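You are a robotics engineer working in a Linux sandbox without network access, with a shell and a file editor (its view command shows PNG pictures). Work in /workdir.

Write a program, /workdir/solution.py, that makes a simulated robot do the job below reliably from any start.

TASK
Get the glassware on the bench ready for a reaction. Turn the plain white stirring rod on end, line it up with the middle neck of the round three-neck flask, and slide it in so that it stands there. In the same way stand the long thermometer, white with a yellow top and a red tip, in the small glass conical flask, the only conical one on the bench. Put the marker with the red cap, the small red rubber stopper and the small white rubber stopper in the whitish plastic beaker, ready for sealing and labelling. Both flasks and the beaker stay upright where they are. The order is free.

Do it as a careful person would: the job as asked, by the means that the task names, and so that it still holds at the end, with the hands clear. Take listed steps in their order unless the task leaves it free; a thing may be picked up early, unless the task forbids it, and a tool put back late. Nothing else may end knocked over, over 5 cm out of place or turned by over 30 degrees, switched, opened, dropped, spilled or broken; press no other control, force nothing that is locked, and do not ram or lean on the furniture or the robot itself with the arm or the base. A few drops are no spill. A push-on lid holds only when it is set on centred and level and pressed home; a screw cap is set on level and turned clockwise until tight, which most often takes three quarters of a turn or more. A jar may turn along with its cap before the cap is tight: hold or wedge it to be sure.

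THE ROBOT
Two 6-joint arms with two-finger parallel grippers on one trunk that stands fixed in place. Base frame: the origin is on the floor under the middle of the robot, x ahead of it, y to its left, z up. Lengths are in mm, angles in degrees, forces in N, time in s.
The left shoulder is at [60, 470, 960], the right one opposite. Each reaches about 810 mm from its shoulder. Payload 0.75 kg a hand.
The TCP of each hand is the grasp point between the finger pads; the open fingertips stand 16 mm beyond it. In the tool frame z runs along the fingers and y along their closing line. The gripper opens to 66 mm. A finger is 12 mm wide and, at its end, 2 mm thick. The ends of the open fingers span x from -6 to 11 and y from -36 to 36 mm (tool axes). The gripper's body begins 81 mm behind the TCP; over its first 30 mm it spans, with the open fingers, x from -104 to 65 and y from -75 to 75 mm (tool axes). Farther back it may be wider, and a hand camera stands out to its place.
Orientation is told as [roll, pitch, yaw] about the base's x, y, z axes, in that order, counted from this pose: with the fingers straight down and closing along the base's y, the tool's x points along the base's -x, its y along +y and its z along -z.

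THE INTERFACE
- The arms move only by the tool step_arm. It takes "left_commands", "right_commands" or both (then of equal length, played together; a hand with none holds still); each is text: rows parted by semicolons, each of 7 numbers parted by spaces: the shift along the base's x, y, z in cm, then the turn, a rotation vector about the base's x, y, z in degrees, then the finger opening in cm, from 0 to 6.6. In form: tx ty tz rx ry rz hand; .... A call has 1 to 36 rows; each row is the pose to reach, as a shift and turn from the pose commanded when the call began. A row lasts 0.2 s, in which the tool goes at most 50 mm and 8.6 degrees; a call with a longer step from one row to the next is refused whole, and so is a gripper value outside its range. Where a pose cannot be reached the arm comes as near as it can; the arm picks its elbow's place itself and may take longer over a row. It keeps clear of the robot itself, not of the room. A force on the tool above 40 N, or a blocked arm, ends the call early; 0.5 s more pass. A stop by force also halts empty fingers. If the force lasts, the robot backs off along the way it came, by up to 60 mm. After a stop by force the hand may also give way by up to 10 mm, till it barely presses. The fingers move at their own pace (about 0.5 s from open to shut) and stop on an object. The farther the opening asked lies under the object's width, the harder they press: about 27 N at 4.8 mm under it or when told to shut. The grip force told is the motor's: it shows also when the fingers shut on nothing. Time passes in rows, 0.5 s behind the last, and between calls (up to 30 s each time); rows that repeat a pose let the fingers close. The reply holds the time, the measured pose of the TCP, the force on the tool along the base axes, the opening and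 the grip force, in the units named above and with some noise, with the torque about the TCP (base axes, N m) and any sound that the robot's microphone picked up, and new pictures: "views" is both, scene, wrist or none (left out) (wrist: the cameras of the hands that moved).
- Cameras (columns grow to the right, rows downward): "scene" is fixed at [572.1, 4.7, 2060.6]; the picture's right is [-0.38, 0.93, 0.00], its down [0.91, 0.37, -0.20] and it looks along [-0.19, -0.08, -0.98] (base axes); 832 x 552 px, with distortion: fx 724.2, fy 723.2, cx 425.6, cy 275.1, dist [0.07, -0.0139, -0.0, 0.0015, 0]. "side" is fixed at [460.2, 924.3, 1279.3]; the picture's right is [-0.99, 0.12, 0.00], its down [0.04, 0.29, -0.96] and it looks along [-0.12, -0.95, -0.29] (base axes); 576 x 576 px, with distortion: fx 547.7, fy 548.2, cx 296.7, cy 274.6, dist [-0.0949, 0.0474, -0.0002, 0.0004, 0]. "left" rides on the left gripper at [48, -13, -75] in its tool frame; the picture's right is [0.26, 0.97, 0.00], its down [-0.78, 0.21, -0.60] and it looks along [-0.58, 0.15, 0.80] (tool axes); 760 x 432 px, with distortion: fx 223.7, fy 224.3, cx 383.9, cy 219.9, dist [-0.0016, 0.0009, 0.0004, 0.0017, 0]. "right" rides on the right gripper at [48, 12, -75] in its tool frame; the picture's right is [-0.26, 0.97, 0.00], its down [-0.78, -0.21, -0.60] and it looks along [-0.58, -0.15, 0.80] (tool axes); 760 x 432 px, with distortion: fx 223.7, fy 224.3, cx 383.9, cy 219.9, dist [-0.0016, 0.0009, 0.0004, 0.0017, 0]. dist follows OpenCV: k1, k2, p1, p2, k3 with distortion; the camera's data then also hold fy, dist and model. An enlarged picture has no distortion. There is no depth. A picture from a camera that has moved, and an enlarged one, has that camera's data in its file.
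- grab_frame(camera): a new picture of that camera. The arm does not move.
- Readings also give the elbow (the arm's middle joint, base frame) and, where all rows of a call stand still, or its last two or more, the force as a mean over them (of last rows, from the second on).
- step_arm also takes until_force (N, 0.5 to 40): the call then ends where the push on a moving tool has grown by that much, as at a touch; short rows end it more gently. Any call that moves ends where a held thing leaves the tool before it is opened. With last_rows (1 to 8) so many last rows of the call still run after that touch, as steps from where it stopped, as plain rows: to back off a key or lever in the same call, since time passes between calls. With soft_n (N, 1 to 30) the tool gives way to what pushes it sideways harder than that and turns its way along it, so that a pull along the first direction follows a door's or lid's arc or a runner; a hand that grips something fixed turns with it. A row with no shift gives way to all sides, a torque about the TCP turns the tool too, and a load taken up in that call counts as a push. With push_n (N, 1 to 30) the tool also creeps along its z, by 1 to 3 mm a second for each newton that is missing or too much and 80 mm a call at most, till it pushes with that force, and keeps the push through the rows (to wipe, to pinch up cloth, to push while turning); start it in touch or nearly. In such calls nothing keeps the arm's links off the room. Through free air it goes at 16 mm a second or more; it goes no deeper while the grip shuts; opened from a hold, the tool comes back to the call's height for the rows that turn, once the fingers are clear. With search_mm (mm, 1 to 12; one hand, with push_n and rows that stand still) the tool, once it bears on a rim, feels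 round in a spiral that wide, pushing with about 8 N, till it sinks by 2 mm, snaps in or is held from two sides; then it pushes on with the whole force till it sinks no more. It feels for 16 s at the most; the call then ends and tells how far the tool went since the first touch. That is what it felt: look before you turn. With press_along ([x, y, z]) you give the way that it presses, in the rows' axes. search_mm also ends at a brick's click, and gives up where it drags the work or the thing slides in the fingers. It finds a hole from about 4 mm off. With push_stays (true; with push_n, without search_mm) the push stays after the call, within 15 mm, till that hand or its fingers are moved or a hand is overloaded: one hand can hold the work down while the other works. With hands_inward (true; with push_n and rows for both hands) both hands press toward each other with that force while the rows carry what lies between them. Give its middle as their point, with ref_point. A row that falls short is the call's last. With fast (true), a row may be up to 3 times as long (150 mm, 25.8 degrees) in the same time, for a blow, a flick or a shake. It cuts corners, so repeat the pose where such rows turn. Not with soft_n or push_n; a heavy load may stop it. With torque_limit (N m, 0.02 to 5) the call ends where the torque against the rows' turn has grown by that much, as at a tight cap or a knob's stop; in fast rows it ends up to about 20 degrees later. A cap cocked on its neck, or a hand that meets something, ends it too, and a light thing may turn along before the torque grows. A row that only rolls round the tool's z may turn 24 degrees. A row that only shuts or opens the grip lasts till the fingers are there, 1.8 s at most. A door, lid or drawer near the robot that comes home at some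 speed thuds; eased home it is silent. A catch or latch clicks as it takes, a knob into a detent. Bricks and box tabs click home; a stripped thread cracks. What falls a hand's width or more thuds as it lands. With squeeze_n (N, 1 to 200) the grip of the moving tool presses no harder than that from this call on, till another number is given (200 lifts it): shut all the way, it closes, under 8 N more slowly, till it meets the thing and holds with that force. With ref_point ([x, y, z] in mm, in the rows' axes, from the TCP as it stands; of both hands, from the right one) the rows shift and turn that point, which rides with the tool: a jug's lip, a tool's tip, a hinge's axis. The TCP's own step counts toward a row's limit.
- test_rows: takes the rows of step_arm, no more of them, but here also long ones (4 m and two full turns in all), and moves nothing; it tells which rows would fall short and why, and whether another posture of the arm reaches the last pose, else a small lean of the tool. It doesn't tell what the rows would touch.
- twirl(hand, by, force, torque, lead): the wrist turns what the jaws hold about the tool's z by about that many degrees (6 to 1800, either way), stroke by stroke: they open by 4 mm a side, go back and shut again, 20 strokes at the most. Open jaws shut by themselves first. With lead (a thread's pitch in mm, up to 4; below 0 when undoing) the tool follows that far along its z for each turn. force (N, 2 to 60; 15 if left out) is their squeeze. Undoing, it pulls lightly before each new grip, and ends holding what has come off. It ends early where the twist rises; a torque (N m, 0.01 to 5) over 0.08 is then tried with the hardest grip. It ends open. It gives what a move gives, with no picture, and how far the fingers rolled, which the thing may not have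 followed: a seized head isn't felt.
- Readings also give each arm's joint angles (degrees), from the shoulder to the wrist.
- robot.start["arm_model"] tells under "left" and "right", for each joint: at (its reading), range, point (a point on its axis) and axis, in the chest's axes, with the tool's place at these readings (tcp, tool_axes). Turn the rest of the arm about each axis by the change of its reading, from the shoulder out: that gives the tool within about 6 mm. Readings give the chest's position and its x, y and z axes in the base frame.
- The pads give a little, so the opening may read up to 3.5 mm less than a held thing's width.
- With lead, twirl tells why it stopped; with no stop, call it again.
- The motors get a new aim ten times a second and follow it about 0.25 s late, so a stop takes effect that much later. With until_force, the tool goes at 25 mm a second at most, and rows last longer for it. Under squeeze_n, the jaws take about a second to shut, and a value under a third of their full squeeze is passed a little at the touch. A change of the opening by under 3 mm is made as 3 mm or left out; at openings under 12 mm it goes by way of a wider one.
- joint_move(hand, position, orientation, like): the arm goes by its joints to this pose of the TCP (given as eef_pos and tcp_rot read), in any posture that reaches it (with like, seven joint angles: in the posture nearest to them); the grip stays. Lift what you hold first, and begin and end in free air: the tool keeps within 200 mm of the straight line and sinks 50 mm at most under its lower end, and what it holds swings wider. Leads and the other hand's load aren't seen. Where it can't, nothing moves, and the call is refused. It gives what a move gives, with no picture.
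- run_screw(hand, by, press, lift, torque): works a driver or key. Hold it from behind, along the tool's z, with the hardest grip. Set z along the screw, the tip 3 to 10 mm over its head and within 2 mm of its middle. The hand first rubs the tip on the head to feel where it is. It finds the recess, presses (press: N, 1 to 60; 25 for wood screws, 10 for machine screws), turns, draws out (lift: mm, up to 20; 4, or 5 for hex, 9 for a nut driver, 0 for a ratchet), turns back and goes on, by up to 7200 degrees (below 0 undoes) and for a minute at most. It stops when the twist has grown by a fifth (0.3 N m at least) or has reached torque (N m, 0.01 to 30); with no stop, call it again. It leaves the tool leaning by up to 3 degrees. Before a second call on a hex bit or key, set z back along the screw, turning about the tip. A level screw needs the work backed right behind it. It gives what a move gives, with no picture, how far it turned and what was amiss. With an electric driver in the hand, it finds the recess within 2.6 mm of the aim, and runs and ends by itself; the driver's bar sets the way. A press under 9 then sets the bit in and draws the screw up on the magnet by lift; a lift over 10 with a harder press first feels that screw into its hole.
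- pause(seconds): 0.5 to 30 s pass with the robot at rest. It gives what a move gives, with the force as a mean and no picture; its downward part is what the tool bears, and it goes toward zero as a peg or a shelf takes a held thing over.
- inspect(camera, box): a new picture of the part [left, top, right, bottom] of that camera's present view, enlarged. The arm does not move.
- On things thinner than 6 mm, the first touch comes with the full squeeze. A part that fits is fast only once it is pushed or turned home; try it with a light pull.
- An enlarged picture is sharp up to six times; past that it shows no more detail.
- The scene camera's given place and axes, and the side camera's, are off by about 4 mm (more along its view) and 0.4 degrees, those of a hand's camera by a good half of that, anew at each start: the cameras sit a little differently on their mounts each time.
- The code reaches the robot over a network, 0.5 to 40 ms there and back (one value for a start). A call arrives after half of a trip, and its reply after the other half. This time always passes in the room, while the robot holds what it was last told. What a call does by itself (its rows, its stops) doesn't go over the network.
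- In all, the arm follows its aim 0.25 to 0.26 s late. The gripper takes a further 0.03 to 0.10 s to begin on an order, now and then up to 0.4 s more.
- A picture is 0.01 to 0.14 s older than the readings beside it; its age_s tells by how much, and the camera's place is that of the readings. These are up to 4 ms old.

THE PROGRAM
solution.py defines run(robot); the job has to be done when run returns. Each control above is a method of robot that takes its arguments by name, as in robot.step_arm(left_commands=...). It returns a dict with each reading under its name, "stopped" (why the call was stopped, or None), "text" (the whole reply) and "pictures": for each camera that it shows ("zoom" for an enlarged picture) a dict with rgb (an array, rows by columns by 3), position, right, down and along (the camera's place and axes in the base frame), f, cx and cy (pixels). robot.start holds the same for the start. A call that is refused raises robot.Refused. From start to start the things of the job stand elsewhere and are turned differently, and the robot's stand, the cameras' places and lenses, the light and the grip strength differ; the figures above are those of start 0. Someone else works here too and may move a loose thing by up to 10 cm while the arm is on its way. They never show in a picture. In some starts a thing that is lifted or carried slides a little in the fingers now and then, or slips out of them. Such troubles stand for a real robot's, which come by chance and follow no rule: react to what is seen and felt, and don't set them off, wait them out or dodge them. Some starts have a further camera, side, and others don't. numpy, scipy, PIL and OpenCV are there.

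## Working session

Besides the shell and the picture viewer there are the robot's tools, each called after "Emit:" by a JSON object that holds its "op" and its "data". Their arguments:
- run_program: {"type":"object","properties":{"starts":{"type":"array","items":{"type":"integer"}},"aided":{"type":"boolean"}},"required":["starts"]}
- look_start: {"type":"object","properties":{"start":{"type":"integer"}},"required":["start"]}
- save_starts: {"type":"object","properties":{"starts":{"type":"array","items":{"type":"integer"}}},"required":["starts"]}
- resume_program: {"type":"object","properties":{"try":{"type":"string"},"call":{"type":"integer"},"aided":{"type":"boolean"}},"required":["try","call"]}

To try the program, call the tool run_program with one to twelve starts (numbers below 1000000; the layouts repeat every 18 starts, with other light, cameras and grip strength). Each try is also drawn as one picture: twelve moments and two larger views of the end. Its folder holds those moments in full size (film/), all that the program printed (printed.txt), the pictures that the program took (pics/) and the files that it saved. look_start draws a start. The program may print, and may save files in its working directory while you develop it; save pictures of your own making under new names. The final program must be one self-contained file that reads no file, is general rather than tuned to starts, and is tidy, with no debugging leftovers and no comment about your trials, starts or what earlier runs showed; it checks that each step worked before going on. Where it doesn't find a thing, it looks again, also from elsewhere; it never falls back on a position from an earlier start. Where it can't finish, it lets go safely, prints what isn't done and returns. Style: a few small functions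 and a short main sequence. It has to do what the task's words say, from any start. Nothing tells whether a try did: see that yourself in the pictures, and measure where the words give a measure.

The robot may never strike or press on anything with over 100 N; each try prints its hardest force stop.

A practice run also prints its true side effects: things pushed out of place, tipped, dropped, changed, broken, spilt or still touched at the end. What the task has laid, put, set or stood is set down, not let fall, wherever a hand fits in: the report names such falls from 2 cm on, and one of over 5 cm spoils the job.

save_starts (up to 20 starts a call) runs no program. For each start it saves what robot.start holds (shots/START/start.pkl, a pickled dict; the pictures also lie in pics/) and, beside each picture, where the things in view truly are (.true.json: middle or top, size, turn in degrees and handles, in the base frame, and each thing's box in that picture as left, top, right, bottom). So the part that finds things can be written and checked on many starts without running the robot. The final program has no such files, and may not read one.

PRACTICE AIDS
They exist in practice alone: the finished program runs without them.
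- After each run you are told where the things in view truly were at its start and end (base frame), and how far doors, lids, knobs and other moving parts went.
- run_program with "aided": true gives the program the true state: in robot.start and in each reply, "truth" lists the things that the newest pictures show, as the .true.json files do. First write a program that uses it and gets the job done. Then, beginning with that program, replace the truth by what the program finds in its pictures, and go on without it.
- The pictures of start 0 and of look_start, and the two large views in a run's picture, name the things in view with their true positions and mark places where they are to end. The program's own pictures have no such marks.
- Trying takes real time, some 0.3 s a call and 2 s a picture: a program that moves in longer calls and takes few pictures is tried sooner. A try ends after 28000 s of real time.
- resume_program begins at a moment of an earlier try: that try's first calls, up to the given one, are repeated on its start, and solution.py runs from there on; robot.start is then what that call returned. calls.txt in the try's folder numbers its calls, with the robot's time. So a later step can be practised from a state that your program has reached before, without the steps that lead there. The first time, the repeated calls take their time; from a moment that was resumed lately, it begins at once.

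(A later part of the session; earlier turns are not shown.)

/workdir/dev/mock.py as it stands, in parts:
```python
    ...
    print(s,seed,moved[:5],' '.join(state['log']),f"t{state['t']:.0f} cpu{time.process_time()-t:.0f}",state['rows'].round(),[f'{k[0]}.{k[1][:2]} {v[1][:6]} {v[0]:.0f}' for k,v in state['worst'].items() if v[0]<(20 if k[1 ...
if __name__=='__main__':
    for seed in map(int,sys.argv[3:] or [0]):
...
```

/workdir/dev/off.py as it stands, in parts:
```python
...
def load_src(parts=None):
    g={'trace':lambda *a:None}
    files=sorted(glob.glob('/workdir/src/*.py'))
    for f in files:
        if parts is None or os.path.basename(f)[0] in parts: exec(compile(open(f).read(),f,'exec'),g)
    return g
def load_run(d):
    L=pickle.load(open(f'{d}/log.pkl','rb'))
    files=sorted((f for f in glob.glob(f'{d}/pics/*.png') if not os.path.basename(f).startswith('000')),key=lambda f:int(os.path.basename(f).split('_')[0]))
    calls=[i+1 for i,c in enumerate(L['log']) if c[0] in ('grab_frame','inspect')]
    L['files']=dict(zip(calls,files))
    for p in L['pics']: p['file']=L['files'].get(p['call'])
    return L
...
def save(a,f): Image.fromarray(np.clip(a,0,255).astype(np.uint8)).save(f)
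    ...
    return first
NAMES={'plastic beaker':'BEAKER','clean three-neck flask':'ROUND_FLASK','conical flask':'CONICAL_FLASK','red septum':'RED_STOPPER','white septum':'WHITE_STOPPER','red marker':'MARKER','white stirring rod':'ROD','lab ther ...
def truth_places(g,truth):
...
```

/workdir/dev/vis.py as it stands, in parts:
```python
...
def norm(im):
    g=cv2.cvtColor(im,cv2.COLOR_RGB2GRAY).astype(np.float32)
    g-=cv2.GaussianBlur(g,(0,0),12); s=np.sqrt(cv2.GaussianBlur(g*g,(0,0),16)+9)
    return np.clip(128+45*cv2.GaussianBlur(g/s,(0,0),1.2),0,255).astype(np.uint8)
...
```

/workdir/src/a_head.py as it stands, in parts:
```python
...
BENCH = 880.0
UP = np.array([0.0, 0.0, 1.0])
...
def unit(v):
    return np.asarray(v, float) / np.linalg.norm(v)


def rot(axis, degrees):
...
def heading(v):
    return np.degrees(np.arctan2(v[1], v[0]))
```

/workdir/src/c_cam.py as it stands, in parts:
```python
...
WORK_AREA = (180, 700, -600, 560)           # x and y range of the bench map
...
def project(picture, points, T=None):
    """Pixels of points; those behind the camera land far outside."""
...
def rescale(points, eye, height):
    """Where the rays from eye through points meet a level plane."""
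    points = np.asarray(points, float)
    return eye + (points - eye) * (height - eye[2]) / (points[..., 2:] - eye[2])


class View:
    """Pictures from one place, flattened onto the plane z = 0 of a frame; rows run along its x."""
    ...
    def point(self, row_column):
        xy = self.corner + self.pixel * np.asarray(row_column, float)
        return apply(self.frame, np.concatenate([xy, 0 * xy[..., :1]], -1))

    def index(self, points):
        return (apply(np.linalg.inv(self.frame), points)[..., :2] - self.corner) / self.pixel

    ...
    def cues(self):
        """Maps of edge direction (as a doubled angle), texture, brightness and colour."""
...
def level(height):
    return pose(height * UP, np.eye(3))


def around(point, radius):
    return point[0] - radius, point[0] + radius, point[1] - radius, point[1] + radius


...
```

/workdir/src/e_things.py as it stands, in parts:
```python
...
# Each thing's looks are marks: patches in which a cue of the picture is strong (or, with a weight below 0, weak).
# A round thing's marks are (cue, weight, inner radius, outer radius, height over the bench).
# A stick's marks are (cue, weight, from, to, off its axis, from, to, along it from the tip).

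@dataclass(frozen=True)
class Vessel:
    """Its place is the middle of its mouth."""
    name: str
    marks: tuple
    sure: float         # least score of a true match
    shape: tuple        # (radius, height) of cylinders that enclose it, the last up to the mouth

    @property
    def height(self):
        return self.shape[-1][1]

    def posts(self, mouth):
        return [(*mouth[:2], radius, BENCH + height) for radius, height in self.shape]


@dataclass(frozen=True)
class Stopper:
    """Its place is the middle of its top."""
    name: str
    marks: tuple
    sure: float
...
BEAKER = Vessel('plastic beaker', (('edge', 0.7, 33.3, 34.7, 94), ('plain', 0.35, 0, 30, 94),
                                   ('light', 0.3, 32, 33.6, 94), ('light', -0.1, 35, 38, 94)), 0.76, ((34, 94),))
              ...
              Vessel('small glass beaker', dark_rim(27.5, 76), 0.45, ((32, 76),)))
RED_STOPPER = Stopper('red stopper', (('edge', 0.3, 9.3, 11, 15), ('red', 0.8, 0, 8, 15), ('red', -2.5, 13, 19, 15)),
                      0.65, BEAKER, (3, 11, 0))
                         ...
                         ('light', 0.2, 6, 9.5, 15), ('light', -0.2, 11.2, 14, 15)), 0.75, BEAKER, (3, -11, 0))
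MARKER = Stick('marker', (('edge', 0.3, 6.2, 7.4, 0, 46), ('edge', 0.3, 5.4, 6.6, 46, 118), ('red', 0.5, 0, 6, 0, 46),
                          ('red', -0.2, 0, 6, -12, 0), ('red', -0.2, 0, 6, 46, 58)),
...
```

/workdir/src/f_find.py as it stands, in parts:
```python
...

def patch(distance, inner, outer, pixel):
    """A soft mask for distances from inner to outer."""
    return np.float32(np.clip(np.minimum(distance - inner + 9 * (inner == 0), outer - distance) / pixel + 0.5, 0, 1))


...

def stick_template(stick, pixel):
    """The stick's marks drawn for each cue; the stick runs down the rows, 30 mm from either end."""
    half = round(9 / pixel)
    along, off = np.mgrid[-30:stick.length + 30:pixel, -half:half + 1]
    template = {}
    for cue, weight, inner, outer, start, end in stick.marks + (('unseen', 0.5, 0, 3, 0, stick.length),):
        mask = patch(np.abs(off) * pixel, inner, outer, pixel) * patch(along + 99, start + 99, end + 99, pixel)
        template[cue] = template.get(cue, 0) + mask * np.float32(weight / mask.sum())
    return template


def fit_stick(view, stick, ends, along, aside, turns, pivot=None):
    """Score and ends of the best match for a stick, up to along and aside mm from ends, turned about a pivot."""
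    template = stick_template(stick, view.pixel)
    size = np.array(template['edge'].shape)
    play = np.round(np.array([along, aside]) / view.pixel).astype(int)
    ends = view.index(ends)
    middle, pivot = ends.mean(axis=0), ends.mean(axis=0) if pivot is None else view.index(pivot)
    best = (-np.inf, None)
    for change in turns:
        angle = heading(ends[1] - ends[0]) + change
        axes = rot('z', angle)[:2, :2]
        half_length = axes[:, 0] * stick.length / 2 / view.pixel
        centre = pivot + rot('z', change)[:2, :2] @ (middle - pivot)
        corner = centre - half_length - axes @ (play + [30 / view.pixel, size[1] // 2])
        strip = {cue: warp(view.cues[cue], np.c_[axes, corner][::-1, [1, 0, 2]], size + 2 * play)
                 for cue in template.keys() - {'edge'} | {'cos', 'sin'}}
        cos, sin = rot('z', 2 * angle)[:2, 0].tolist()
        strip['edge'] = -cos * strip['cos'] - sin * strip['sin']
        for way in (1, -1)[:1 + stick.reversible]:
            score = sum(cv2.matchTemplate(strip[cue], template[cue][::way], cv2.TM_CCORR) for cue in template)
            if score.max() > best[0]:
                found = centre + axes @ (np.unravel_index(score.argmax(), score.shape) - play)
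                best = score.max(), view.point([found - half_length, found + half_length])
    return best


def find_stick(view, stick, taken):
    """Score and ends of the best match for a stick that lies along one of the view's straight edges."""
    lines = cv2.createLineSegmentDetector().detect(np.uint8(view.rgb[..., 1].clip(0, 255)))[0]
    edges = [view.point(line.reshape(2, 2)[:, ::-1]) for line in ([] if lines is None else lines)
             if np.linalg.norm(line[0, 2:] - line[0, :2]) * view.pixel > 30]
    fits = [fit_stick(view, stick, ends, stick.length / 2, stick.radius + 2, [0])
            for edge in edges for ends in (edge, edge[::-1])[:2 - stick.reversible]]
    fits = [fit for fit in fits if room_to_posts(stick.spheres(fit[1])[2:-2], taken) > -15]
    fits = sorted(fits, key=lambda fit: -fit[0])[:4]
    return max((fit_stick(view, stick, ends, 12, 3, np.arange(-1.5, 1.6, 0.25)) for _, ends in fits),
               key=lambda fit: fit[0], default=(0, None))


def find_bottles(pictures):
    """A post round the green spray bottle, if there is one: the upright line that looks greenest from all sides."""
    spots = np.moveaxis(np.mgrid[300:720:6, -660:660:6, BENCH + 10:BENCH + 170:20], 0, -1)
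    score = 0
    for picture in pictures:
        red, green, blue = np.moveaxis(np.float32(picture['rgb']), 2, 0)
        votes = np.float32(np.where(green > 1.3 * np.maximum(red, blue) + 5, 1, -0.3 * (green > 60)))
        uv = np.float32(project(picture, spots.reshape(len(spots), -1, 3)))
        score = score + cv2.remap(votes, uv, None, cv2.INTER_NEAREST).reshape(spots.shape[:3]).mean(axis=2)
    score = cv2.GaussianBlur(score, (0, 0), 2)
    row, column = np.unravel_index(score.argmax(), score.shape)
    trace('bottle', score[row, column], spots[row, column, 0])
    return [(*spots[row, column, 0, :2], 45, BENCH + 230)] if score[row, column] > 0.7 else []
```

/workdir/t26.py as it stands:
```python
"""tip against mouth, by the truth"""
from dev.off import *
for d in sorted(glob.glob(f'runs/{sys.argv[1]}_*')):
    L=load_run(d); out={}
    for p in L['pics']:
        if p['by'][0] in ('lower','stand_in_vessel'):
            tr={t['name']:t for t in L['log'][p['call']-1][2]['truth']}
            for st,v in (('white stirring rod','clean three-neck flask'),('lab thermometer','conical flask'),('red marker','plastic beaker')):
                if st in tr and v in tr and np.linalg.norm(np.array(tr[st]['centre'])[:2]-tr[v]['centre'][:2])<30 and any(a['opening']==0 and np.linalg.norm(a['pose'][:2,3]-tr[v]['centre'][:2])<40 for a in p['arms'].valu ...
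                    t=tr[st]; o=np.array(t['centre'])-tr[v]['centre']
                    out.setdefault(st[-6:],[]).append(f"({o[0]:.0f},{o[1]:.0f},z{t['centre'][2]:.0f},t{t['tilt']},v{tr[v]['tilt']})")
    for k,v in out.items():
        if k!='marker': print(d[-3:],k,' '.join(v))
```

```bash
cd /workdir
cat > t25.py <<'E'
"""what was moved on the bench"""
from dev.off import *
for d in sorted(glob.glob(f'runs/{sys.argv[1]}_*')):
    L=load_run(d); last={}; first={}; out=[]
    for i,(n,k,r) in enumerate([('start',{},L['start'])]+L['log']):
        for t in r.get('truth',[]) or []:
            key=np.array(t['centre']); nm=t['name']
            if nm not in NAMES: continue
            first.setdefault(nm,key)
            if nm in last and np.abs(key-last[nm]).max()>4 and abs(key[2]-first[nm][2])<3:
                out.append(f"{nm[:9]}@{i} {(key-last[nm])[:2].round()} t{t['tilt']}")
            last[nm]=key
    print(d[-3:],out[:5])
E
python3 t25.py 007; grep -E "three-neck|stirring" runs/007_start209/trace.txt | cut -c1-130 | tail -12; grep -E "three-neck|stirring" runs/007_start208/trace.txt | cut -c1-130| tail -8;  grep -h calibrated runs/007_start20[89]/trace.txt | cut -c1-420
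```

```text
200 ['lab therm@900 [55.  4.] t160', 'lab therm@901 [24. -1.] t18']
201 []
202 []
203 []
204 ['white sep@100 [23. 85.] t0']
205 ['red septu@56 [ 88. -12.] t62']
206 ['white sep@91 [-9. 83.] t62', 'white sti@461 [-53. -17.] t148', 'white sti@462 [-40. -20.] t130']
207 ['red septu@59 [ 42. -51.] t62', 'red septu@82 [ -21. -136.] t180', 'red septu@101 [11. 29.] t180', 'red septu@120 [-9. 22.] t180']
208 []
209 ['red septu@59 [-5. 75.] t180']
[157] survey three-neck flask 1.02 [ 476.8   90.2 1007. ]
[157] survey stirring rod 0.78 [364.44 121.03 885.   233.74 278.96 885.  ]
[188] survey three-neck flask 1.01 [ 476.8   90.2 1007. ]
[188] survey stirring rod 0.78 [364.84 120.8  885.   234.35 278.9  885.  ]
[240] survey three-neck flask 1.02 [ 476.8   90.2 1007. ]
[240] survey stirring rod 0.79 [234.28 278.42 885.   364.94 120.45 885.  ]
[254] survey stirring rod 0.98 [234.45 278.36 885.   365.52 120.73 885.  ]
[258] hover stirring rod 0.85 [-0.9   1.58  0.    0.48  2.72  0.  ]
[268] there three-neck flask 0.63 [1.  2.8 0. ]
[269] held stirring rod 0.77 [-4.97  0.    1.38 -4.98  0.    1.37]
[271] held stirring rod 0.75 [2.05 0.   1.39 2.05 0.   1.39]
[291] standing stirring rod 0.61 [-0.79  1.2  -2.39  0.39 -0.59 -2.4 ]
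[182] survey three-neck flask 0.88 [ 563.6  146.9 1007. ]
[182] survey stirring rod 1.03 [404.16 294.58 885.   350.47  96.74 885.  ]
[184] hover stirring rod 0.83 [-0.05 -2.47  0.   -0.05 -2.47  0.  ]
[194] there three-neck flask 0.72 [ 0.4 -0.2  0. ]
[195] held stirring rod 0.68 [-10.17   0.     2.39  -9.79   0.     0.28]
[197] held stirring rod 0.63 [12.87  0.    2.99 12.87  0.    2.99]
[199] held stirring rod 0.69 [-0.11  0.    0.59 -0.11  0.    0.59]
[215] standing stirring rod 0.57 [ -0.48   0.56  -3.25  10.28 -11.87  -3.91]
[49] calibrated 14 [80, 80, 80, 80, 80, 80, 80, 80, 80, 80, 80, 80, 80, 80] 0.49 [10.97  1.47 -6.12 -0.08 -0.34 -1.02 -0.5   0.03  0.28  3.26  2.06  1.01  1.9  -0.31 -1.69  0.1   0.01  0.01  0.67 -0.08  0.07 -0.28 -0.31  2.32  1.56 -1.49 -4.78  0.07 -0.03 -0.01]
[48] calibrated 14 [80, 80, 80, 80, 80, 80, 80, 80, 80, 80, 80, 80, 80, 80] 0.43 [ -8.74  -0.08 -12.89   0.17   0.49  -0.02  -0.38   0.52  -1.1    0.32  -1.16  -0.61  -1.42   0.38  -1.07   0.32  -0.11  -0.08   1.12   0.03   0.09  -3.97  -1.94   1.12   1.7   -1.99  -1.27   0.05   0.14   0.11]
```

```bash
cd /workdir && cp -r src v/src_007 && python3 - <<'E'
import re
p='src/e_things.py'; s=open(p).read()
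old=s[s.index("@dataclass(frozen=True)\nclass Stopper:"):s.index("@dataclass(frozen=True)\nclass Stick:")]
new='''@dataclass(frozen=True)
class Stopper:
    """A flat cap on a thin plug; its place is the two ends of its axis, the cap's first."""
    name: str
    marks: tuple
    sure: float
    vessel: Vessel
    berth: tuple        # where it is to come down, from the middle of the vessel's foot
    radius = 10.5
    parts = ((radius, 0, 4), (4.65, 4, 15))     # radius of cap and plug, and from where to where they run
    rests = np.array([[[0, 0, 15], [0, 0, 0]], [[0, 0, 0], [0, 0, 15]]]     # cap up, plug up, or on its side
                     + [[[6.6, 0, 11.1], [-6.6, 0, 4.1]] @ rot('z', yaw) for yaw in range(0, 360, 12)])

    def spheres(self, ends):
        return np.array([[*ends.mean(axis=0), 12]])

    def posts(self, ends):
        return [(*ends.mean(axis=0)[:2], 12, BENCH + 20)]


'''
s=s.replace(old,new)
old=s[s.index("RED_STOPPER = "):s.index("MARKER = ")]
new='''RED_STOPPER = Stopper('red stopper', (('edge', 0.4, -0.5, 0.5), ('red', 0.7, -9, -0.5), ('red', -0.4, 0.7, 2.5),
                                      ('red', -2, 3, 8)), 0.65, BEAKER, (3, 11, 0))
WHITE_STOPPER = Stopper('white stopper', (('edge', 0.7, -0.5, 0.5), ('plain', 0.15, -9, -2), ('red', -1, -9, -2),
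                                          ('light', 0.2, -4, -0.7), ('light', -0.2, 0.7, 3.5)), 0.75, BEAKER, (3, -11, 0))
'''
s=s.replace(old,new)
s=s.replace("# A round thing's marks are (cue, weight, inner radius, outer radius, height over the bench).\n","# A vessel's marks are (cue, weight, inner radius, outer radius, height over the bench).\n# A stopper's marks are (cue, weight, from, to, outside its outline).\n")
open(p,'w').write(s)

p='src/f_find.py'; s=open(p).read()
old=s[s.index("def patch("):s.index("def stick_template(")]
new='''def patch(distance, start, end, pixel):
    """A soft mask for distances from start to end; a start of 0 leaves that side open."""
    return np.float32(np.clip(np.minimum(distance - start + 9 * (start == 0), end - distance) / pixel + 0.5, 0, 1))


def warp(image, matrix, shape):
    return cv2.warpAffine(image, matrix, shape[::-1], flags=cv2.INTER_LINEAR | cv2.WARP_INVERSE_MAP)


def response(cues, cue, mask, x, y):
    """A cue's mean under a mask, wherever that is laid; edges count as far as they face the direction x, y."""
    angle = 2 * np.arctan2(y, x)
    shares = {'cos': np.cos(angle), 'sin': np.sin(angle)} if cue == 'edge' else {cue: 1}
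    return sum(cv2.filter2D(cues[name], -1, np.float32(mask * share / mask.sum()), borderType=cv2.BORDER_CONSTANT)
               for name, share in shares.items())


def best(matches):
    return max(matches, key=lambda match: match[0], default=(0, None))


def find_rings(view, marks, taken, count):
    """Scores and bench spots of the best matches for round marks in a level view, off the posts that are taken."""
    score, nadir = 0, view.index(view.eye)
    for cue, weight, inner, outer, height in marks:
        scale = (view.eye[2] - view.frame[2, 3]) / (view.eye[2] - BENCH - height)
        reach = int(outer * scale / view.pixel) + 2
        x, y = np.mgrid[-reach:reach + 1, -reach:reach + 1] * view.pixel / scale
        found = response(view.cues, cue, patch(np.hypot(x, y), inner, outer, view.pixel), x, y)
        score = score + weight * warp(found, np.c_[scale * np.eye(2), (1 - scale) * nadir[::-1]], found.shape)
    matches = []
    for x, y, radius, _ in taken:
        cv2.circle(score, np.int32(view.index([x, y, 0])[::-1]), int(min(radius, 100) / view.pixel), -1, -1)
    for _ in range(count):
        _, peak, _, (column, row) = cv2.minMaxLoc(score)
        matches.append((peak, np.r_[view.point([row, column])[:2], BENCH]))
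        cv2.circle(score, (column, row), int(14 / view.pixel), -1, -1)
    return matches


def find_vessels(view, vessel, taken=()):
    """Scores and mouths of the likeliest matches for a vessel."""
    return [(score, spot + vessel.height * UP) for score, spot in find_rings(view, vessel.marks, taken, 4)]


def outline(view, ends, points):
    """How far points of a level view lie outside the outline of a stopper with these ends."""
    axis = unit(ends[1] - ends[0])
    circle = np.array([rot('z', angle)[:2, 0] for angle in range(0, 360, 9)])
    across = unit(np.cross(axis, [1, 0, 0]))
    ring = circle @ [across, np.cross(axis, across)]
    reaches, distances = np.float32(points[..., :2]) @ np.float32(circle.T), []
    for radius, *span in Stopper.parts:
        rims = np.vstack([ends[0] + length * axis + radius * ring for length in span])
        rims = rescale(rims, view.eye, view.frame[2, 3])[:, :2]
        distances.append((reaches - np.float32(rims @ circle.T).max(axis=0)).max(axis=2))
    return np.minimum(*distances)


def fit_stopper(view, stopper, spot, play):
    """Score and ends of the best match for a stopper up to play mm from a bench spot, however it rests."""
    half, play = round(22 / view.pixel), round(play / view.pixel)
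    middle = view.index(rescale(spot + 8 * UP, view.eye, view.frame[2, 3]))
    points = view.point(middle + np.moveaxis(np.mgrid[-half:half + 1, -half:half + 1], 0, -1))
    window = {cue: warp(image, np.c_[np.eye(2), middle[::-1] - half - play], (2 * (half + play) + 1,) * 2)
              for cue, image in view.cues.items()}
    matches = []
    for ends in spot + stopper.rests:
        distance = outline(view, ends, points)
        score = sum(weight * response(window, cue, patch(distance, start, end, view.pixel), *np.gradient(distance))
                    for cue, weight, start, end in stopper.marks)
        _, peak, _, (column, row) = cv2.minMaxLoc(score[half:-half, half:-half])
        matches.append((peak, ends + view.pixel * np.array([row - play, column - play, 0])))
    return best(matches)


def find_stoppers(view, stopper, taken):
    """Scores and ends of the likeliest matches for a stopper, tried at the blobs of its colour and size."""
    blob = [(cue, weight, max(0, start + 7 + 5 * (start > 0)), end + 7 + 5 * (start > 0), 8)
            for cue, weight, start, end in stopper.marks if cue != 'edge']
    return [fit_stopper(view, stopper, spot, 6) for _, spot in find_rings(view, blob, taken, 5)]


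'''
s=s.replace(old,new)
old=s[s.index("def fit_stick("):s.index("def find_bottles(")]
new=old.replace("    best = (-np.inf, None)\n","    matches = []\n").replace('''            if score.max() > best[0]:
                found = centre + axes @ (np.unravel_index(score.argmax(), score.shape) - play)
                best = score.max(), view.point([found - half_length, found + half_length])
    return best
''','''            found = centre + axes @ (np.unravel_index(score.argmax(), score.shape) - play)
            matches.append((score.max(), view.point([found - half_length, found + half_length])))
    return best(matches)
''').replace('''def find_stick(view, stick, taken):
    """Score and ends of the best match for a stick that lies along one of the view's straight edges."""''','''def find_sticks(view, stick, taken):
    """Scores and ends of the likeliest matches for a stick, tried along the view's straight edges."""''').replace('''    return max((fit_stick(view, stick, ends, 12, 3, np.arange(-1.5, 1.6, 0.25)) for _, ends in fits),
               key=lambda fit: fit[0], default=(0, None))
''','''    return [fit_stick(view, stick, ends, 12, 3, np.arange(-1.5, 1.6, 0.25)) for _, ends in fits]
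''')
s=s.replace(old,new)
open(p,'w').write(s)
E
cat > t27.py <<'E'
"""stopper attitude on hover pictures"""
from dev.off import *
import time
g=load_src('abcdef'); globals().update(g)
def att(e): 
    a=e[0]-e[1]; return f"t{np.degrees(np.arccos(a[2]/np.linalg.norm(a))):.0f} y{heading(a):.0f}"
tiles=[]
for d in sorted(glob.glob(f'runs/{sys.argv[1]}_*')):
    L=load_run(d)
    for p in L['pics']:
        if 'look_before_taking' in p['by']:
            tr=L['log'][p['call']-1][2].get('truth')
            off=p['found']['three-neck flask'][:2]-[t for t in L['start']['truth'] if t['name']=='clean three-neck flask'][0]['centre'][:2]
            for t in tr:
                if 'sept' in t['name'] and t['centre'][2]<890:
                    c=np.array(t['centre'])+[*off,0]; uv=project(p,c); tcp=p['arms'][p['cam']]['pose'][:3,3]
                    if np.linalg.norm((c-tcp)[:2])<25:
                        rgb(p); st=g[NAMES[t['name']]]; t0=time.time()
                        view=View([p],level(BENCH+8),around(c,40),0.35)
                        sc,e=fit_stopper(view,st,np.r_[c[:2],BENCH],10)
                        print(d[-3:],p['call'],t['name'][:3],'true',t['tilt'],t['yaw'],'|',att(e),f'{sc:.2f}',(e.mean(0)-c)[:2],f'{time.time()-t0:.1f}s')
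                        pts=view.point(np.moveaxis(np.indices(view.seen.shape),0,-1)); D=outline(view,e,pts)
                        im=view.rgb.copy(); im[np.abs(D)<0.17]=(0,255,0); tiles.append(cv2.resize(im[45:-45,45:-45],(176,176)))
while len(tiles)%8: tiles.append(0*tiles[0])
save(np.vstack([np.hstack(tiles[i:i+8]) for i in range(0,len(tiles),8)]),'v/a.png')
E
python3 t27.py 007
```

```text
200 56 red true 0 115.0 | t0 y0 1.06 [-0.7  0. ] 0.9s
200 234 whi true 0 57.0 | t180 y0 1.14 [-2.1  -4.55] 0.9s
201 60 red true 0 -51.0 | t0 y0 1.07 [-0.35  0.  ] 0.8s
201 94 whi true 0 111.0 | t180 y0 1.16 [-4.2  -1.75] 0.9s
202 56 red true 0 -108.0 | t0 y0 1.07 [ 0.35 -1.05] 0.9s
202 90 whi true 0 -81.0 | t0 y0 1.03 [ 1.05 -2.45] 1.0s
203 60 red true 0 61.0 | t0 y0 1.04 [ 1.05 -1.75] 0.9s
203 96 whi true 0 98.0 | t0 y0 1.15 [ 1.4  -1.75] 1.0s
204 64 red true 0 156.0 | t0 y0 0.99 [-0.7  1.4] 0.8s
204 114 whi true 0 83.0 | t0 y0 1.13 [ 0.35 -0.35] 0.9s
205 69 red true 62 56.0 | t62 y0 0.93 [-2.45  1.05] 0.8s
205 108 whi true 0 -150.0 | t62 y168 0.91 [ 4.2 -0.7] 0.9s
206 56 red true 0 -156.0 | t0 y0 1.01 [1.4 0. ] 0.8s
206 196 whi true 62 -139.0 | t62 y-84 0.93 [ 0.   -1.75] 0.9s
206 293 whi true 62 -139.0 | t62 y-84 0.92 [ 0.35 -1.4 ] 0.9s
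206 395 whi true 62 -139.0 | t62 y-84 0.92 [ 0.35 -1.75] 0.9s
207 73 red true 62 62.0 | t62 y-48 0.93 [-0.7  2.1] 0.8s
207 97 red true 180 80.0 | t180 y0 1.05 [-1.05  0.7 ] 0.8s
207 116 red true 180 -110.0 | t180 y0 1.05 [0.35 1.75] 0.8s
207 134 whi true 0 133.0 | t180 y0 1.16 [ 3.5  -1.75] 0.9s
208 99 whi true 0 -16.0 | t0 y0 1.01 [ 2.45 -2.45] 0.9s
209 75 red true 180 -78.0 | t180 y0 1.06 [-0.35 -0.7 ] 0.7s
209 96 red true 180 -79.0 | t180 y0 1.06 [ 0.  -0.7] 0.8s
209 115 red true 180 -82.0 | t180 y0 1.06 [-0.7  -1.05] 0.8s
209 136 whi true 0 -1.0 | t180 y0 1.13 [ 0.7 -2.1] 0.9s
```

View /workdir/v/a.png

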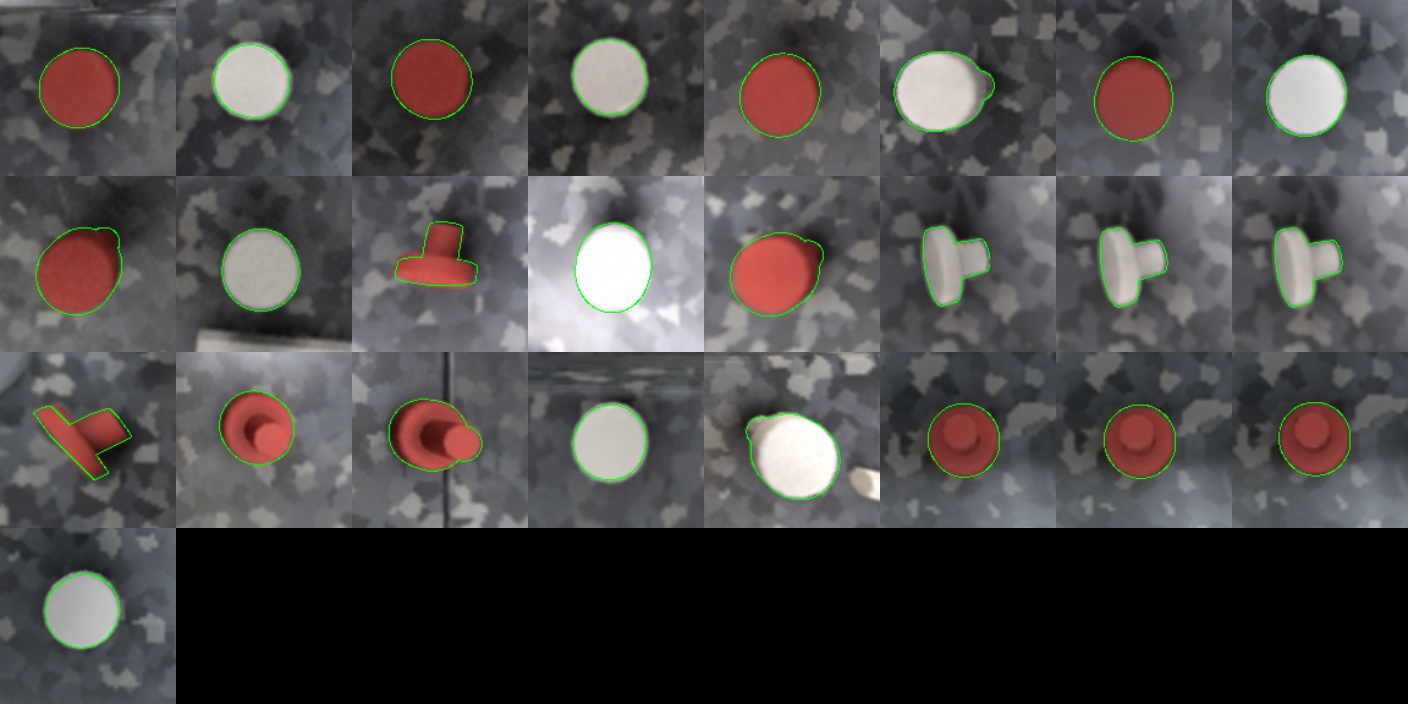

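```bash
cd /workdir && python3 - <<'E'
p='src/e_things.py'; s=open(p).read()
s=s.replace("""    parts = ((radius, 0, 4), (4.65, 4, 15))     # radius of cap and plug, and from where to where they run
""","""    parts = (((0, 9.5), (1, 10.3), (4, 10.3)), ((4, 4.7), (15, 4.5)))       # the radii along the cap and the plug
""")
open(p,'w').write(s)
p='src/f_find.py'; s=open(p).read()
s=s.replace('''    for radius, *span in Stopper.parts:
        rims = np.vstack([ends[0] + length * axis + radius * ring for length in span])
''','''    for part in Stopper.parts:
        rims = np.vstack([ends[0] + length * axis + radius * ring for length, radius in part])
''').replace("    return np.minimum(*distances)\n","""    front, behind = distances[::1 if (ends[0] - view.eye) @ axis > 0 else -1]
    return np.where(front < 0.7, front, np.minimum(front, behind))
""")
open(p,'w').write(s)
E
cat > t28.py <<'E'
from dev.off import *
from scipy.optimize import minimize
g=load_src('abcdef'); globals().update(g)
data=[]
for d in sorted(glob.glob(f'runs/007_*')):
    L=load_run(d)
    for p in L['pics']:
        if 'look_before_taking' in p['by']:
            tr=L['log'][p['call']-1][2].get('truth')
            off=p['found']['three-neck flask'][:2]-[t for t in L['start']['truth'] if t['name']=='clean three-neck flask'][0]['centre'][:2]
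            for t in tr:
                if 'sept' in t['name'] and t['centre'][2]<890:
                    c=np.array(t['centre'])+[*off,0]; tcp=p['arms'][p['cam']]['pose'][:3,3]
                    if np.linalg.norm((c-tcp)[:2])<25:
                        rgb(p); st=g[NAMES[t['name']]]; view=View([p],level(BENCH+8),around(c,40),0.35)
                        all_=Stopper.rests; Stopper.rests={0:all_[:1],180:all_[1:2],62:all_[2:]}[t['tilt']]
                        sc,e=fit_stopper(view,st,np.r_[c[:2],BENCH],10); Stopper.rests=all_
                        spot=np.r_[e.mean(0)[:2],BENCH]; data.append((view,st,spot,(e-spot)[None],t['tilt']))
def total(x,sel):
    Stopper.parts=(((0,x[0]),(1,x[1]),(3,x[1]),(x[5],x[2])),((x[5],x[3]),(15,x[4])))
    out=[]
    for view,st,spot,rest,t in data:
        if st.name[0] in sel: Stopper.rests=rest; out.append(fit_stopper(view,st,spot,1.5)[0])
    return -np.mean(out)
for sel in ('r','w'):
    x0=np.array([9.5,10.3,10.3,4.7,4.5,4]); r=minimize(total,x0,args=(sel,),method='Nelder-Mead',options=dict(maxfev=150,initial_simplex=np.vstack([x0,x0-0.4*np.eye(6)])))
    print(sel,total(x0,sel),r.fun,r.x)
E
python3 t28.py
```

```text
r -1.0255978474250207 -1.0310564178686876 [ 8.85 10.41  9.95  4.94  4.54  5.02]
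w -1.059587558110555 -1.0652820964654286 [ 9.64 10.3  10.05  4.68  4.34  4.53]
```

```bash
cd /workdir && sed -i 's/parts = (((0, 9.5), (1, 10.3), (4, 10.3)), ((4, 4.7), (15, 4.5)))  /parts = (((0, 9.4), (1, 10.3), (4.5, 10.1)), ((4.5, 4.8), (15, 4.4)))/' src/e_things.py && python3 t27.py 007 | awk '{print $1,$2,$3,$5,$8,$9,$10,$11,$12,$13,$14}' | column -c 200
cat > t29.py <<'E'
"""global stopper finder on every survey of a run"""
from dev.off import *
import time
g=load_src('abcdef'); globals().update(g)
def att(e): 
    a=e[0]-e[1]; return f"t{np.degrees(np.arccos(a[2]/np.linalg.norm(a))):.0f}"
def surveys(L,cam='scene'):
    grp=[]
    for p in L['pics']:
        if p['by'][0]=='tiles' and p['by'][1]=='survey' and (p['cam']=='scene')==(cam=='scene'):
            if grp and p['call']==grp[-1][-1]['call']+1: grp[-1].append(p)
            else: grp.append([p])
    return grp
if __name__=='__main__':
  for d in sorted(d for pre in sys.argv[1:] for d in glob.glob(f'runs/{pre}*')):
    L=load_run(d); done=set(); out=[]
    for ps in surveys(L):
        tr={t['name']:t for p in ps for t in L['log'][p['call']-1][2]['truth'] if t['name'] in NAMES}
        key=tuple(tuple(np.round(np.array(tr[n]['centre'])/8)) if n in tr and tr[n]['centre'][2]<890 else 0 for n in ('red septum','white septum'))
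        if key in done: continue
        done.add(key); view=View([rgb(p) for p in ps],level(BENCH+5),WORK_AREA,0.7)
        pl=truth_places(g,[t for n,t in tr.items() if 'sept' not in n and 'flask' in n or 'beaker' in n]); taken=[q for k,v in pl.items() for q in k.posts(v)]
        for n,k in zip(('red septum','white septum'),key):
            t0=time.time(); ms=find_stoppers(view,g[NAMES[n]],taken)
            near=[k!=0 and np.linalg.norm(e.mean(0)[:2]-tr[n]['centre'][:2])<14 for sc,e in ms]
            tm=best(m for m,a in zip(ms,near) if a); fm=best(m for m,a in zip(ms,near) if not a)
            out.append(f"{n[0]}"+(f"{tr[n]['tilt']}>{att(tm[1]) if tm[1] is not None else '-'}#{near.index(True) if any(near) else '-'} {tm[0]:.2f}" if k!=0 else '')+f"/{fm[0]:.2f}")
        for p in ps: del p['rgb']
    print(d[-3:],'  '.join(out),f'{time.time()-t0:.1f}s',flush=True)
E
python3 t29.py 007
```

```text
200 r0>t0#0 1.07/0.35  w0>t0#0 1.11/0.55  r/0.34  w0>t0#0 1.12/0.55  r/0.34  w/0.55 1.8s
201 r0>t0#0 1.05/0.41  w0>t0#0 1.11/0.66  r/0.41  w0>t0#0 1.11/0.66  r/0.41  w/0.66 1.9s
202 r0>t0#0 1.06/0.33  w0>t0#0 1.08/0.49  r/0.33  w0>t0#0 1.08/0.49  r/0.33  w/0.49 1.8s
203 r0>t0#0 1.07/0.36  w0>t0#0 1.12/0.42  r/0.36  w0>t0#0 1.12/0.41  r/0.36  w/0.41 1.9s
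204 r0>t0#0 1.07/0.34  w0>t0#0 1.06/0.43  r/0.34  w0>t0#0 1.06/0.43  r/0.34  w0>t0#0 1.08/0.43  r/0.34  w/0.43 1.8s
205 r0>t0#0 1.05/0.41  w0>t0#0 1.11/0.49  r62>t62#0 1.01/0.41  w0>t0#0 1.11/0.49  r/0.41  w0>t0#0 1.11/0.49  r/0.41  w/0.50 1.9s
206 r0>t0#0 1.07/0.38  w0>t0#0 1.06/0.51  r/0.38  w0>t0#0 1.07/0.51  r/0.38  w62>-#- 0.00/0.51 1.8s
207 r0>t0#0 1.07/0.51  w0>t0#0 1.01/0.43  r62>t62#0 0.99/0.51  w0>t0#0 1.01/0.43  r180>t0#0 1.04/0.51  w0>t0#0 1.01/0.43  r180>t0#0 0.94/0.51  w0>t0#0 1.01/0.43  r180>-#- 0.00/0.51  w0>t0#0 1.00/0.43  r180>-#- 0.00/0.51  w/0.43 1.7s
208 r0>t0#0 1.07/0.33  w0>t0#0 1.11/0.47  r0>t0#0 1.07/0.32  w/0.49 1.8s
209 r0>t0#0 1.08/0.35  w0>t0#0 1.08/0.49  r180>t0#0 1.07/0.35  w0>t0#0 1.08/0.49  r180>t0#0 1.08/0.35  w0>t0#0 1.08/0.49  r180>t0#0 1.08/0.35  w/0.51 1.9sbash: column: command not found
```

```bash
cd /workdir && grep -n "parts = " src/e_things.py && python3 t27.py 007 | awk '{printf "%s %s %s true%s %s %s %s | ", $1,$2,$3,$5,$8,$9,$10} END{print ""}'
cat > t30.py <<'E'
from t29 import *
tiles=[]
for s,n in ((206,'white septum'),(207,'red septum'),(209,'red septum'),(200,'plastic beaker'),(209,'white stirring rod')):
    L=load_run(f'runs/007_start{s}'); ps=surveys(L)[-1 if s!=209 else -3] if s!=200 else surveys(L)[5]
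    tr={t['name']:t for p in ps for t in L['log'][p['call']-1][2]['truth'] if t['name'] in NAMES}
    c=np.array(tr[n]['centre']); R=60 if 'sept' in n else 130
    view=View([rgb(p) for p in ps],level(BENCH+5),around(c,R),R/150); tiles.append(view.rgb[:300,:300])
save(np.hstack(tiles),'v/a.png')
E
python3 t30.py
```

```text
32:    parts = (((0, 9.4), (1, 10.3), (4.5, 10.1)), ((4.5, 4.8), (15, 4.4)))     # the radii along the cap and the plug
200 56 red true0 t0 y0 1.06 | 200 234 whi true0 t0 y0 1.15 | 201 60 red true0 t0 y0 1.06 | 201 94 whi true0 t0 y0 1.17 | 202 56 red true0 t0 y0 1.06 | 202 90 whi true0 t0 y0 1.04 | 203 60 red true0 t0 y0 1.06 | 203 96 whi true0 t0 y0 1.16 | 204 64 red true0 t0 y0 1.03 | 204 114 whi true0 t0 y0 1.15 | 205 69 red true62 t62 y0 0.97 | 205 108 whi true0 t62 y168 0.96 | 206 56 red true0 t0 y0 1.04 | 206 196 whi true62 t62 y-84 0.93 | 206 293 whi true62 t62 y-84 0.93 | 206 395 whi true62 t62 y-84 0.92 | 207 73 red true62 t62 y-48 0.96 | 207 97 red true180 t62 y-132 1.03 | 207 116 red true180 t180 y0 1.02 | 207 134 whi true0 t0 y0 1.18 | 208 99 whi true0 t0 y0 1.00 | 209 75 red true180 t180 y0 1.03 | 209 96 red true180 t180 y0 1.03 | 209 115 red true180 t180 y0 1.04 | 209 136 whi true0 t0 y0 1.15 | 
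```

View /workdir/v/a.png

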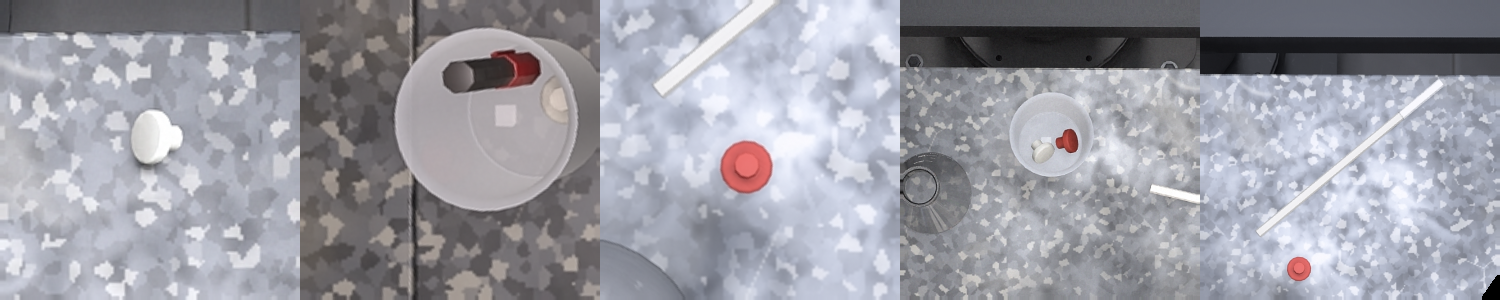

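```bash
cd /workdir && python3 - <<'E'
p='src/f_find.py'; s=open(p).read()
old=s[s.index("def response("):s.index("def stick_template(")]
new='''def response(cues, cue, mask, x, y):
    """A cue's sum under a mask, wherever that is laid; edges count as far as they face the direction x, y."""
    angle = 2 * np.arctan2(y, x)
    shares = {'cos': np.cos(angle), 'sin': np.sin(angle)} if cue == 'edge' else {cue: 1}
    return sum(cv2.filter2D(cues[name], -1, np.float32(mask * share), borderType=cv2.BORDER_CONSTANT)
               for name, share in shares.items())


def best(matches):
    return max(matches, key=lambda match: match[0], default=(0, None))


def find_rings(view, marks, taken, count):
    """Scores and bench spots of the best matches for round marks in a level view, off the posts that are taken."""
    score, nadir = 0, view.index(view.eye)
    for cue, weight, inner, outer, height in marks:
        scale = (view.eye[2] - view.frame[2, 3]) / (view.eye[2] - BENCH - height)
        reach = int(outer * scale / view.pixel) + 2
        x, y = np.mgrid[-reach:reach + 1, -reach:reach + 1] * view.pixel / scale
        ring = patch(np.hypot(x, y), inner, outer, view.pixel)
        found = response(view.cues, cue, ring * weight / ring.sum(), x, y)
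        score = score + warp(found, np.c_[scale * np.eye(2), (1 - scale) * nadir[::-1]], found.shape)
    matches = []
    for x, y, radius, _ in taken:
        cv2.circle(score, np.int32(view.index([x, y, 0])[::-1]), int(min(radius, 100) / view.pixel), -1, -1)
    for _ in range(count):
        _, peak, _, (column, row) = cv2.minMaxLoc(score)
        matches.append((peak, np.r_[view.point([row, column])[:2], BENCH]))
        cv2.circle(score, (column, row), int(14 / view.pixel), -1, -1)
    return matches


def find_vessels(view, vessel, taken=()):
    """Scores and mouths of the likeliest matches for a vessel."""
    return [(score, spot + vessel.height * UP) for score, spot in find_rings(view, vessel.marks, taken, 4)]


def outlines(view, ends, points):
    """How far points of a level view lie outside the nearer and the farther part of a stopper with these ends."""
    axis = unit(ends[1] - ends[0])
    circle = np.array([rot('z', angle)[:2, 0] for angle in range(0, 360, 9)])
    across = unit(np.cross(axis, [1, 0, 0]))
    ring = circle @ [across, np.cross(axis, across)]
    reaches, distances = np.float32(points[..., :2]) @ np.float32(circle.T), []
    for part in Stopper.parts:
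        rims = np.vstack([ends[0] + length * axis + radius * ring for length, radius in part])
        rims = rescale(rims, view.eye, view.frame[2, 3])[:, :2]
        distances.append((reaches - np.float32(rims @ circle.T).max(axis=0)).max(axis=2))
    return distances[::1 if (ends[0] - view.eye) @ axis > 0 else -1]


def fit_stopper(view, stopper, spot, play):
    """Score and ends of the best match within play mm of a bench spot, for each way in which a stopper can rest."""
    half, play = round(22 / view.pixel), round(play / view.pixel)
    middle = view.index(rescale(spot + 8 * UP, view.eye, view.frame[2, 3]))
    points = view.point(middle + np.moveaxis(np.mgrid[-half:half + 1, -half:half + 1], 0, -1))
    window = {cue: warp(image, np.c_[np.eye(2), middle[::-1] - half - play], (2 * (half + play) + 1,) * 2)
              for cue, image in view.cues.items()}
    for ends in spot + stopper.rests:
        near, far = outlines(view, ends, points)
        seam = patch(near, -0.5, 0.5, view.pixel) * (far < -1.5) * view.pixel ** 2 / 200
        score, distance = response(window, 'edge', seam, *np.gradient(near)), np.minimum(near, far)
        for cue, weight, start, end in stopper.marks:
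            band = patch(distance, start, end, view.pixel)
            score += response(window, cue, band * weight / band.sum(), *np.gradient(distance))
        _, peak, _, (column, row) = cv2.minMaxLoc(score[half:-half, half:-half])
        yield peak, ends + view.pixel * np.array([row - play, column - play, 0])


def find_stoppers(view, stopper, taken):
    """Scores and ends of the likeliest matches for a stopper, tried at the blobs of its colour and size."""
    blob = ((stopper.colour, 1, 0, 7, 8), (stopper.colour, -0.5, 13, 18, 8), ('plain', 0.3, 0, 4, 8), ('edge', 1, 7, 11.5, 8))
    for _, spot in find_rings(view, blob, taken, 10):
        match = best(fit_stopper(view, stopper, spot, 6))
        yield match
        if match[0] > stopper.sure + 0.15:
            return


'''
s=s.replace(old,new); open(p,'w').write(s)
p='src/e_things.py'; s=open(p).read()
s=s.replace("    berth: tuple        # where it is to come down, from the middle of the vessel's foot\n","    berth: tuple        # where it is to come down, from the middle of the vessel's foot\n    colour: str         # the cue by which it stands out\n")
s=s.replace("BEAKER, (3, 11, 0))","BEAKER, (3, 11, 0), 'red')").replace("BEAKER, (3, -11, 0))","BEAKER, (3, -11, 0), 'light')")
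open(p,'w').write(s)
s=open('t27.py').read()
s=s.replace("sc,e=fit_stopper(view,st,np.r_[c[:2],BENCH],10)","ms=list(fit_stopper(view,st,np.r_[c[:2],BENCH],10)); sc,e=best(ms); cls=[ms[0][0],ms[1][0],best(ms[2:])[0]]; tr_=cls.pop([0,180,62].index(t['tilt']))")
s=s.replace(s[s.index("print(d[-3:]"):s.index("pts=view.point")],"print(d[-3:],t['name'][0],t['tilt'],f'{tr_:.2f}',f'{tr_-max(cls):+.2f}',end=' | ')\n                        ")
s=s.replace("D=outline(view,e,pts)","D=np.minimum(*outlines(view,e,pts))")
open('t27.py','w').write(s)
s=open('t29.py').read().replace("ms=find_stoppers(view,g[NAMES[n]],taken)","ms=list(find_stoppers(view,g[NAMES[n]],taken))"); open('t29.py','w').write(s)
E
(python3 t27.py 007; echo) & python3 t29.py 007 > v/o.txt; wait; cat v/o.txt | sed 's/[rw]0>t0#0 /:/g; s/\/0.00//g'
```

```text
200 r 0 1.06 +0.15 | 200 w 0 1.15 +0.05 | 201 r 0 1.06 +0.14 | 201 w 0 1.17 +0.05 | 202 r 0 1.06 +0.09 | 202 w 0 1.04 +0.02 | 203 r 0 1.06 +0.07 | 203 w 0 1.16 +0.09 | 204 r 0 1.06 +0.05 | 204 w 0 1.15 +0.06 | 205 r 62 0.99 +0.36 | 205 w 0 0.96 +0.00 | 206 r 0 1.05 +0.04 | 206 w 62 0.97 +0.55 | 206 w 62 0.97 +0.58 | 206 w 62 0.96 +0.57 | 207 r 62 0.98 +0.38 | 207 r 180 1.14 +0.11 | 207 r 180 1.16 +0.19 | 207 w 0 1.18 +0.06 | 208 w 0 1.02 +0.07 | 209 r 180 1.19 +0.19 | 209 r 180 1.20 +0.18 | 209 r 180 1.20 +0.20 | 209 w 0 1.15 +0.06 | 
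200 r0>t180#0 1.07  w0>t180#0 1.12  r/0.39  w0>t180#0 1.12  r/0.36  w/0.61 4.7s
201 r0>t180#0 1.06  w0>t180#0 1.13  r/0.39  w0>t180#0 1.13  r/0.35  w/0.69 4.1s
202 r0>t180#0 1.06  w0>t180#0 1.10  r/0.38  w0>t180#0 1.10  r/0.31  w/0.48 4.4s
203 :1.07  w0>t180#0 1.13  r/0.39  w0>t180#0 1.13  r/0.32  w/0.52 4.3s
204 :1.07  w0>t180#0 1.07  r/0.38  w0>t180#0 1.07  r/0.38  w0>t180#0 1.11  r/0.32  w/0.52 4.2s
205 r0>t180#0 1.06  w0>t180#0 1.12  r62>t62#0 1.05  w0>t180#0 1.12  r/0.39  w0>t180#0 1.12  r/0.33  w/0.49 4.3s
206 :1.07  :1.06  r/0.38  :1.07  r/0.35  w62>t62#3 0.87/0.52 4.1s
207 r0>t180#0 1.07  w0>t180#0 1.02  r62>t62#0 1.03  w0>t180#0 1.02  r180>t180#0 1.16  w0>t180#0 1.02  r180>t180#0 1.06  w0>t180#0 1.02  r180>-#- 0.00/0.50  w0>t180#0 1.02  r180>-#- 0.00/0.50  w/0.52 4.2s
208 :1.07  w0>t180#0 1.13  :1.07  w/0.53 4.1s
209 r0>t180#0 1.08  w0>t180#0 1.09  r180>t180#0 1.17  w0>t180#0 1.09  r180>t180#0 1.18  w0>t180#0 1.09  r180>t180#0 1.17  w/0.54 4.3s
```

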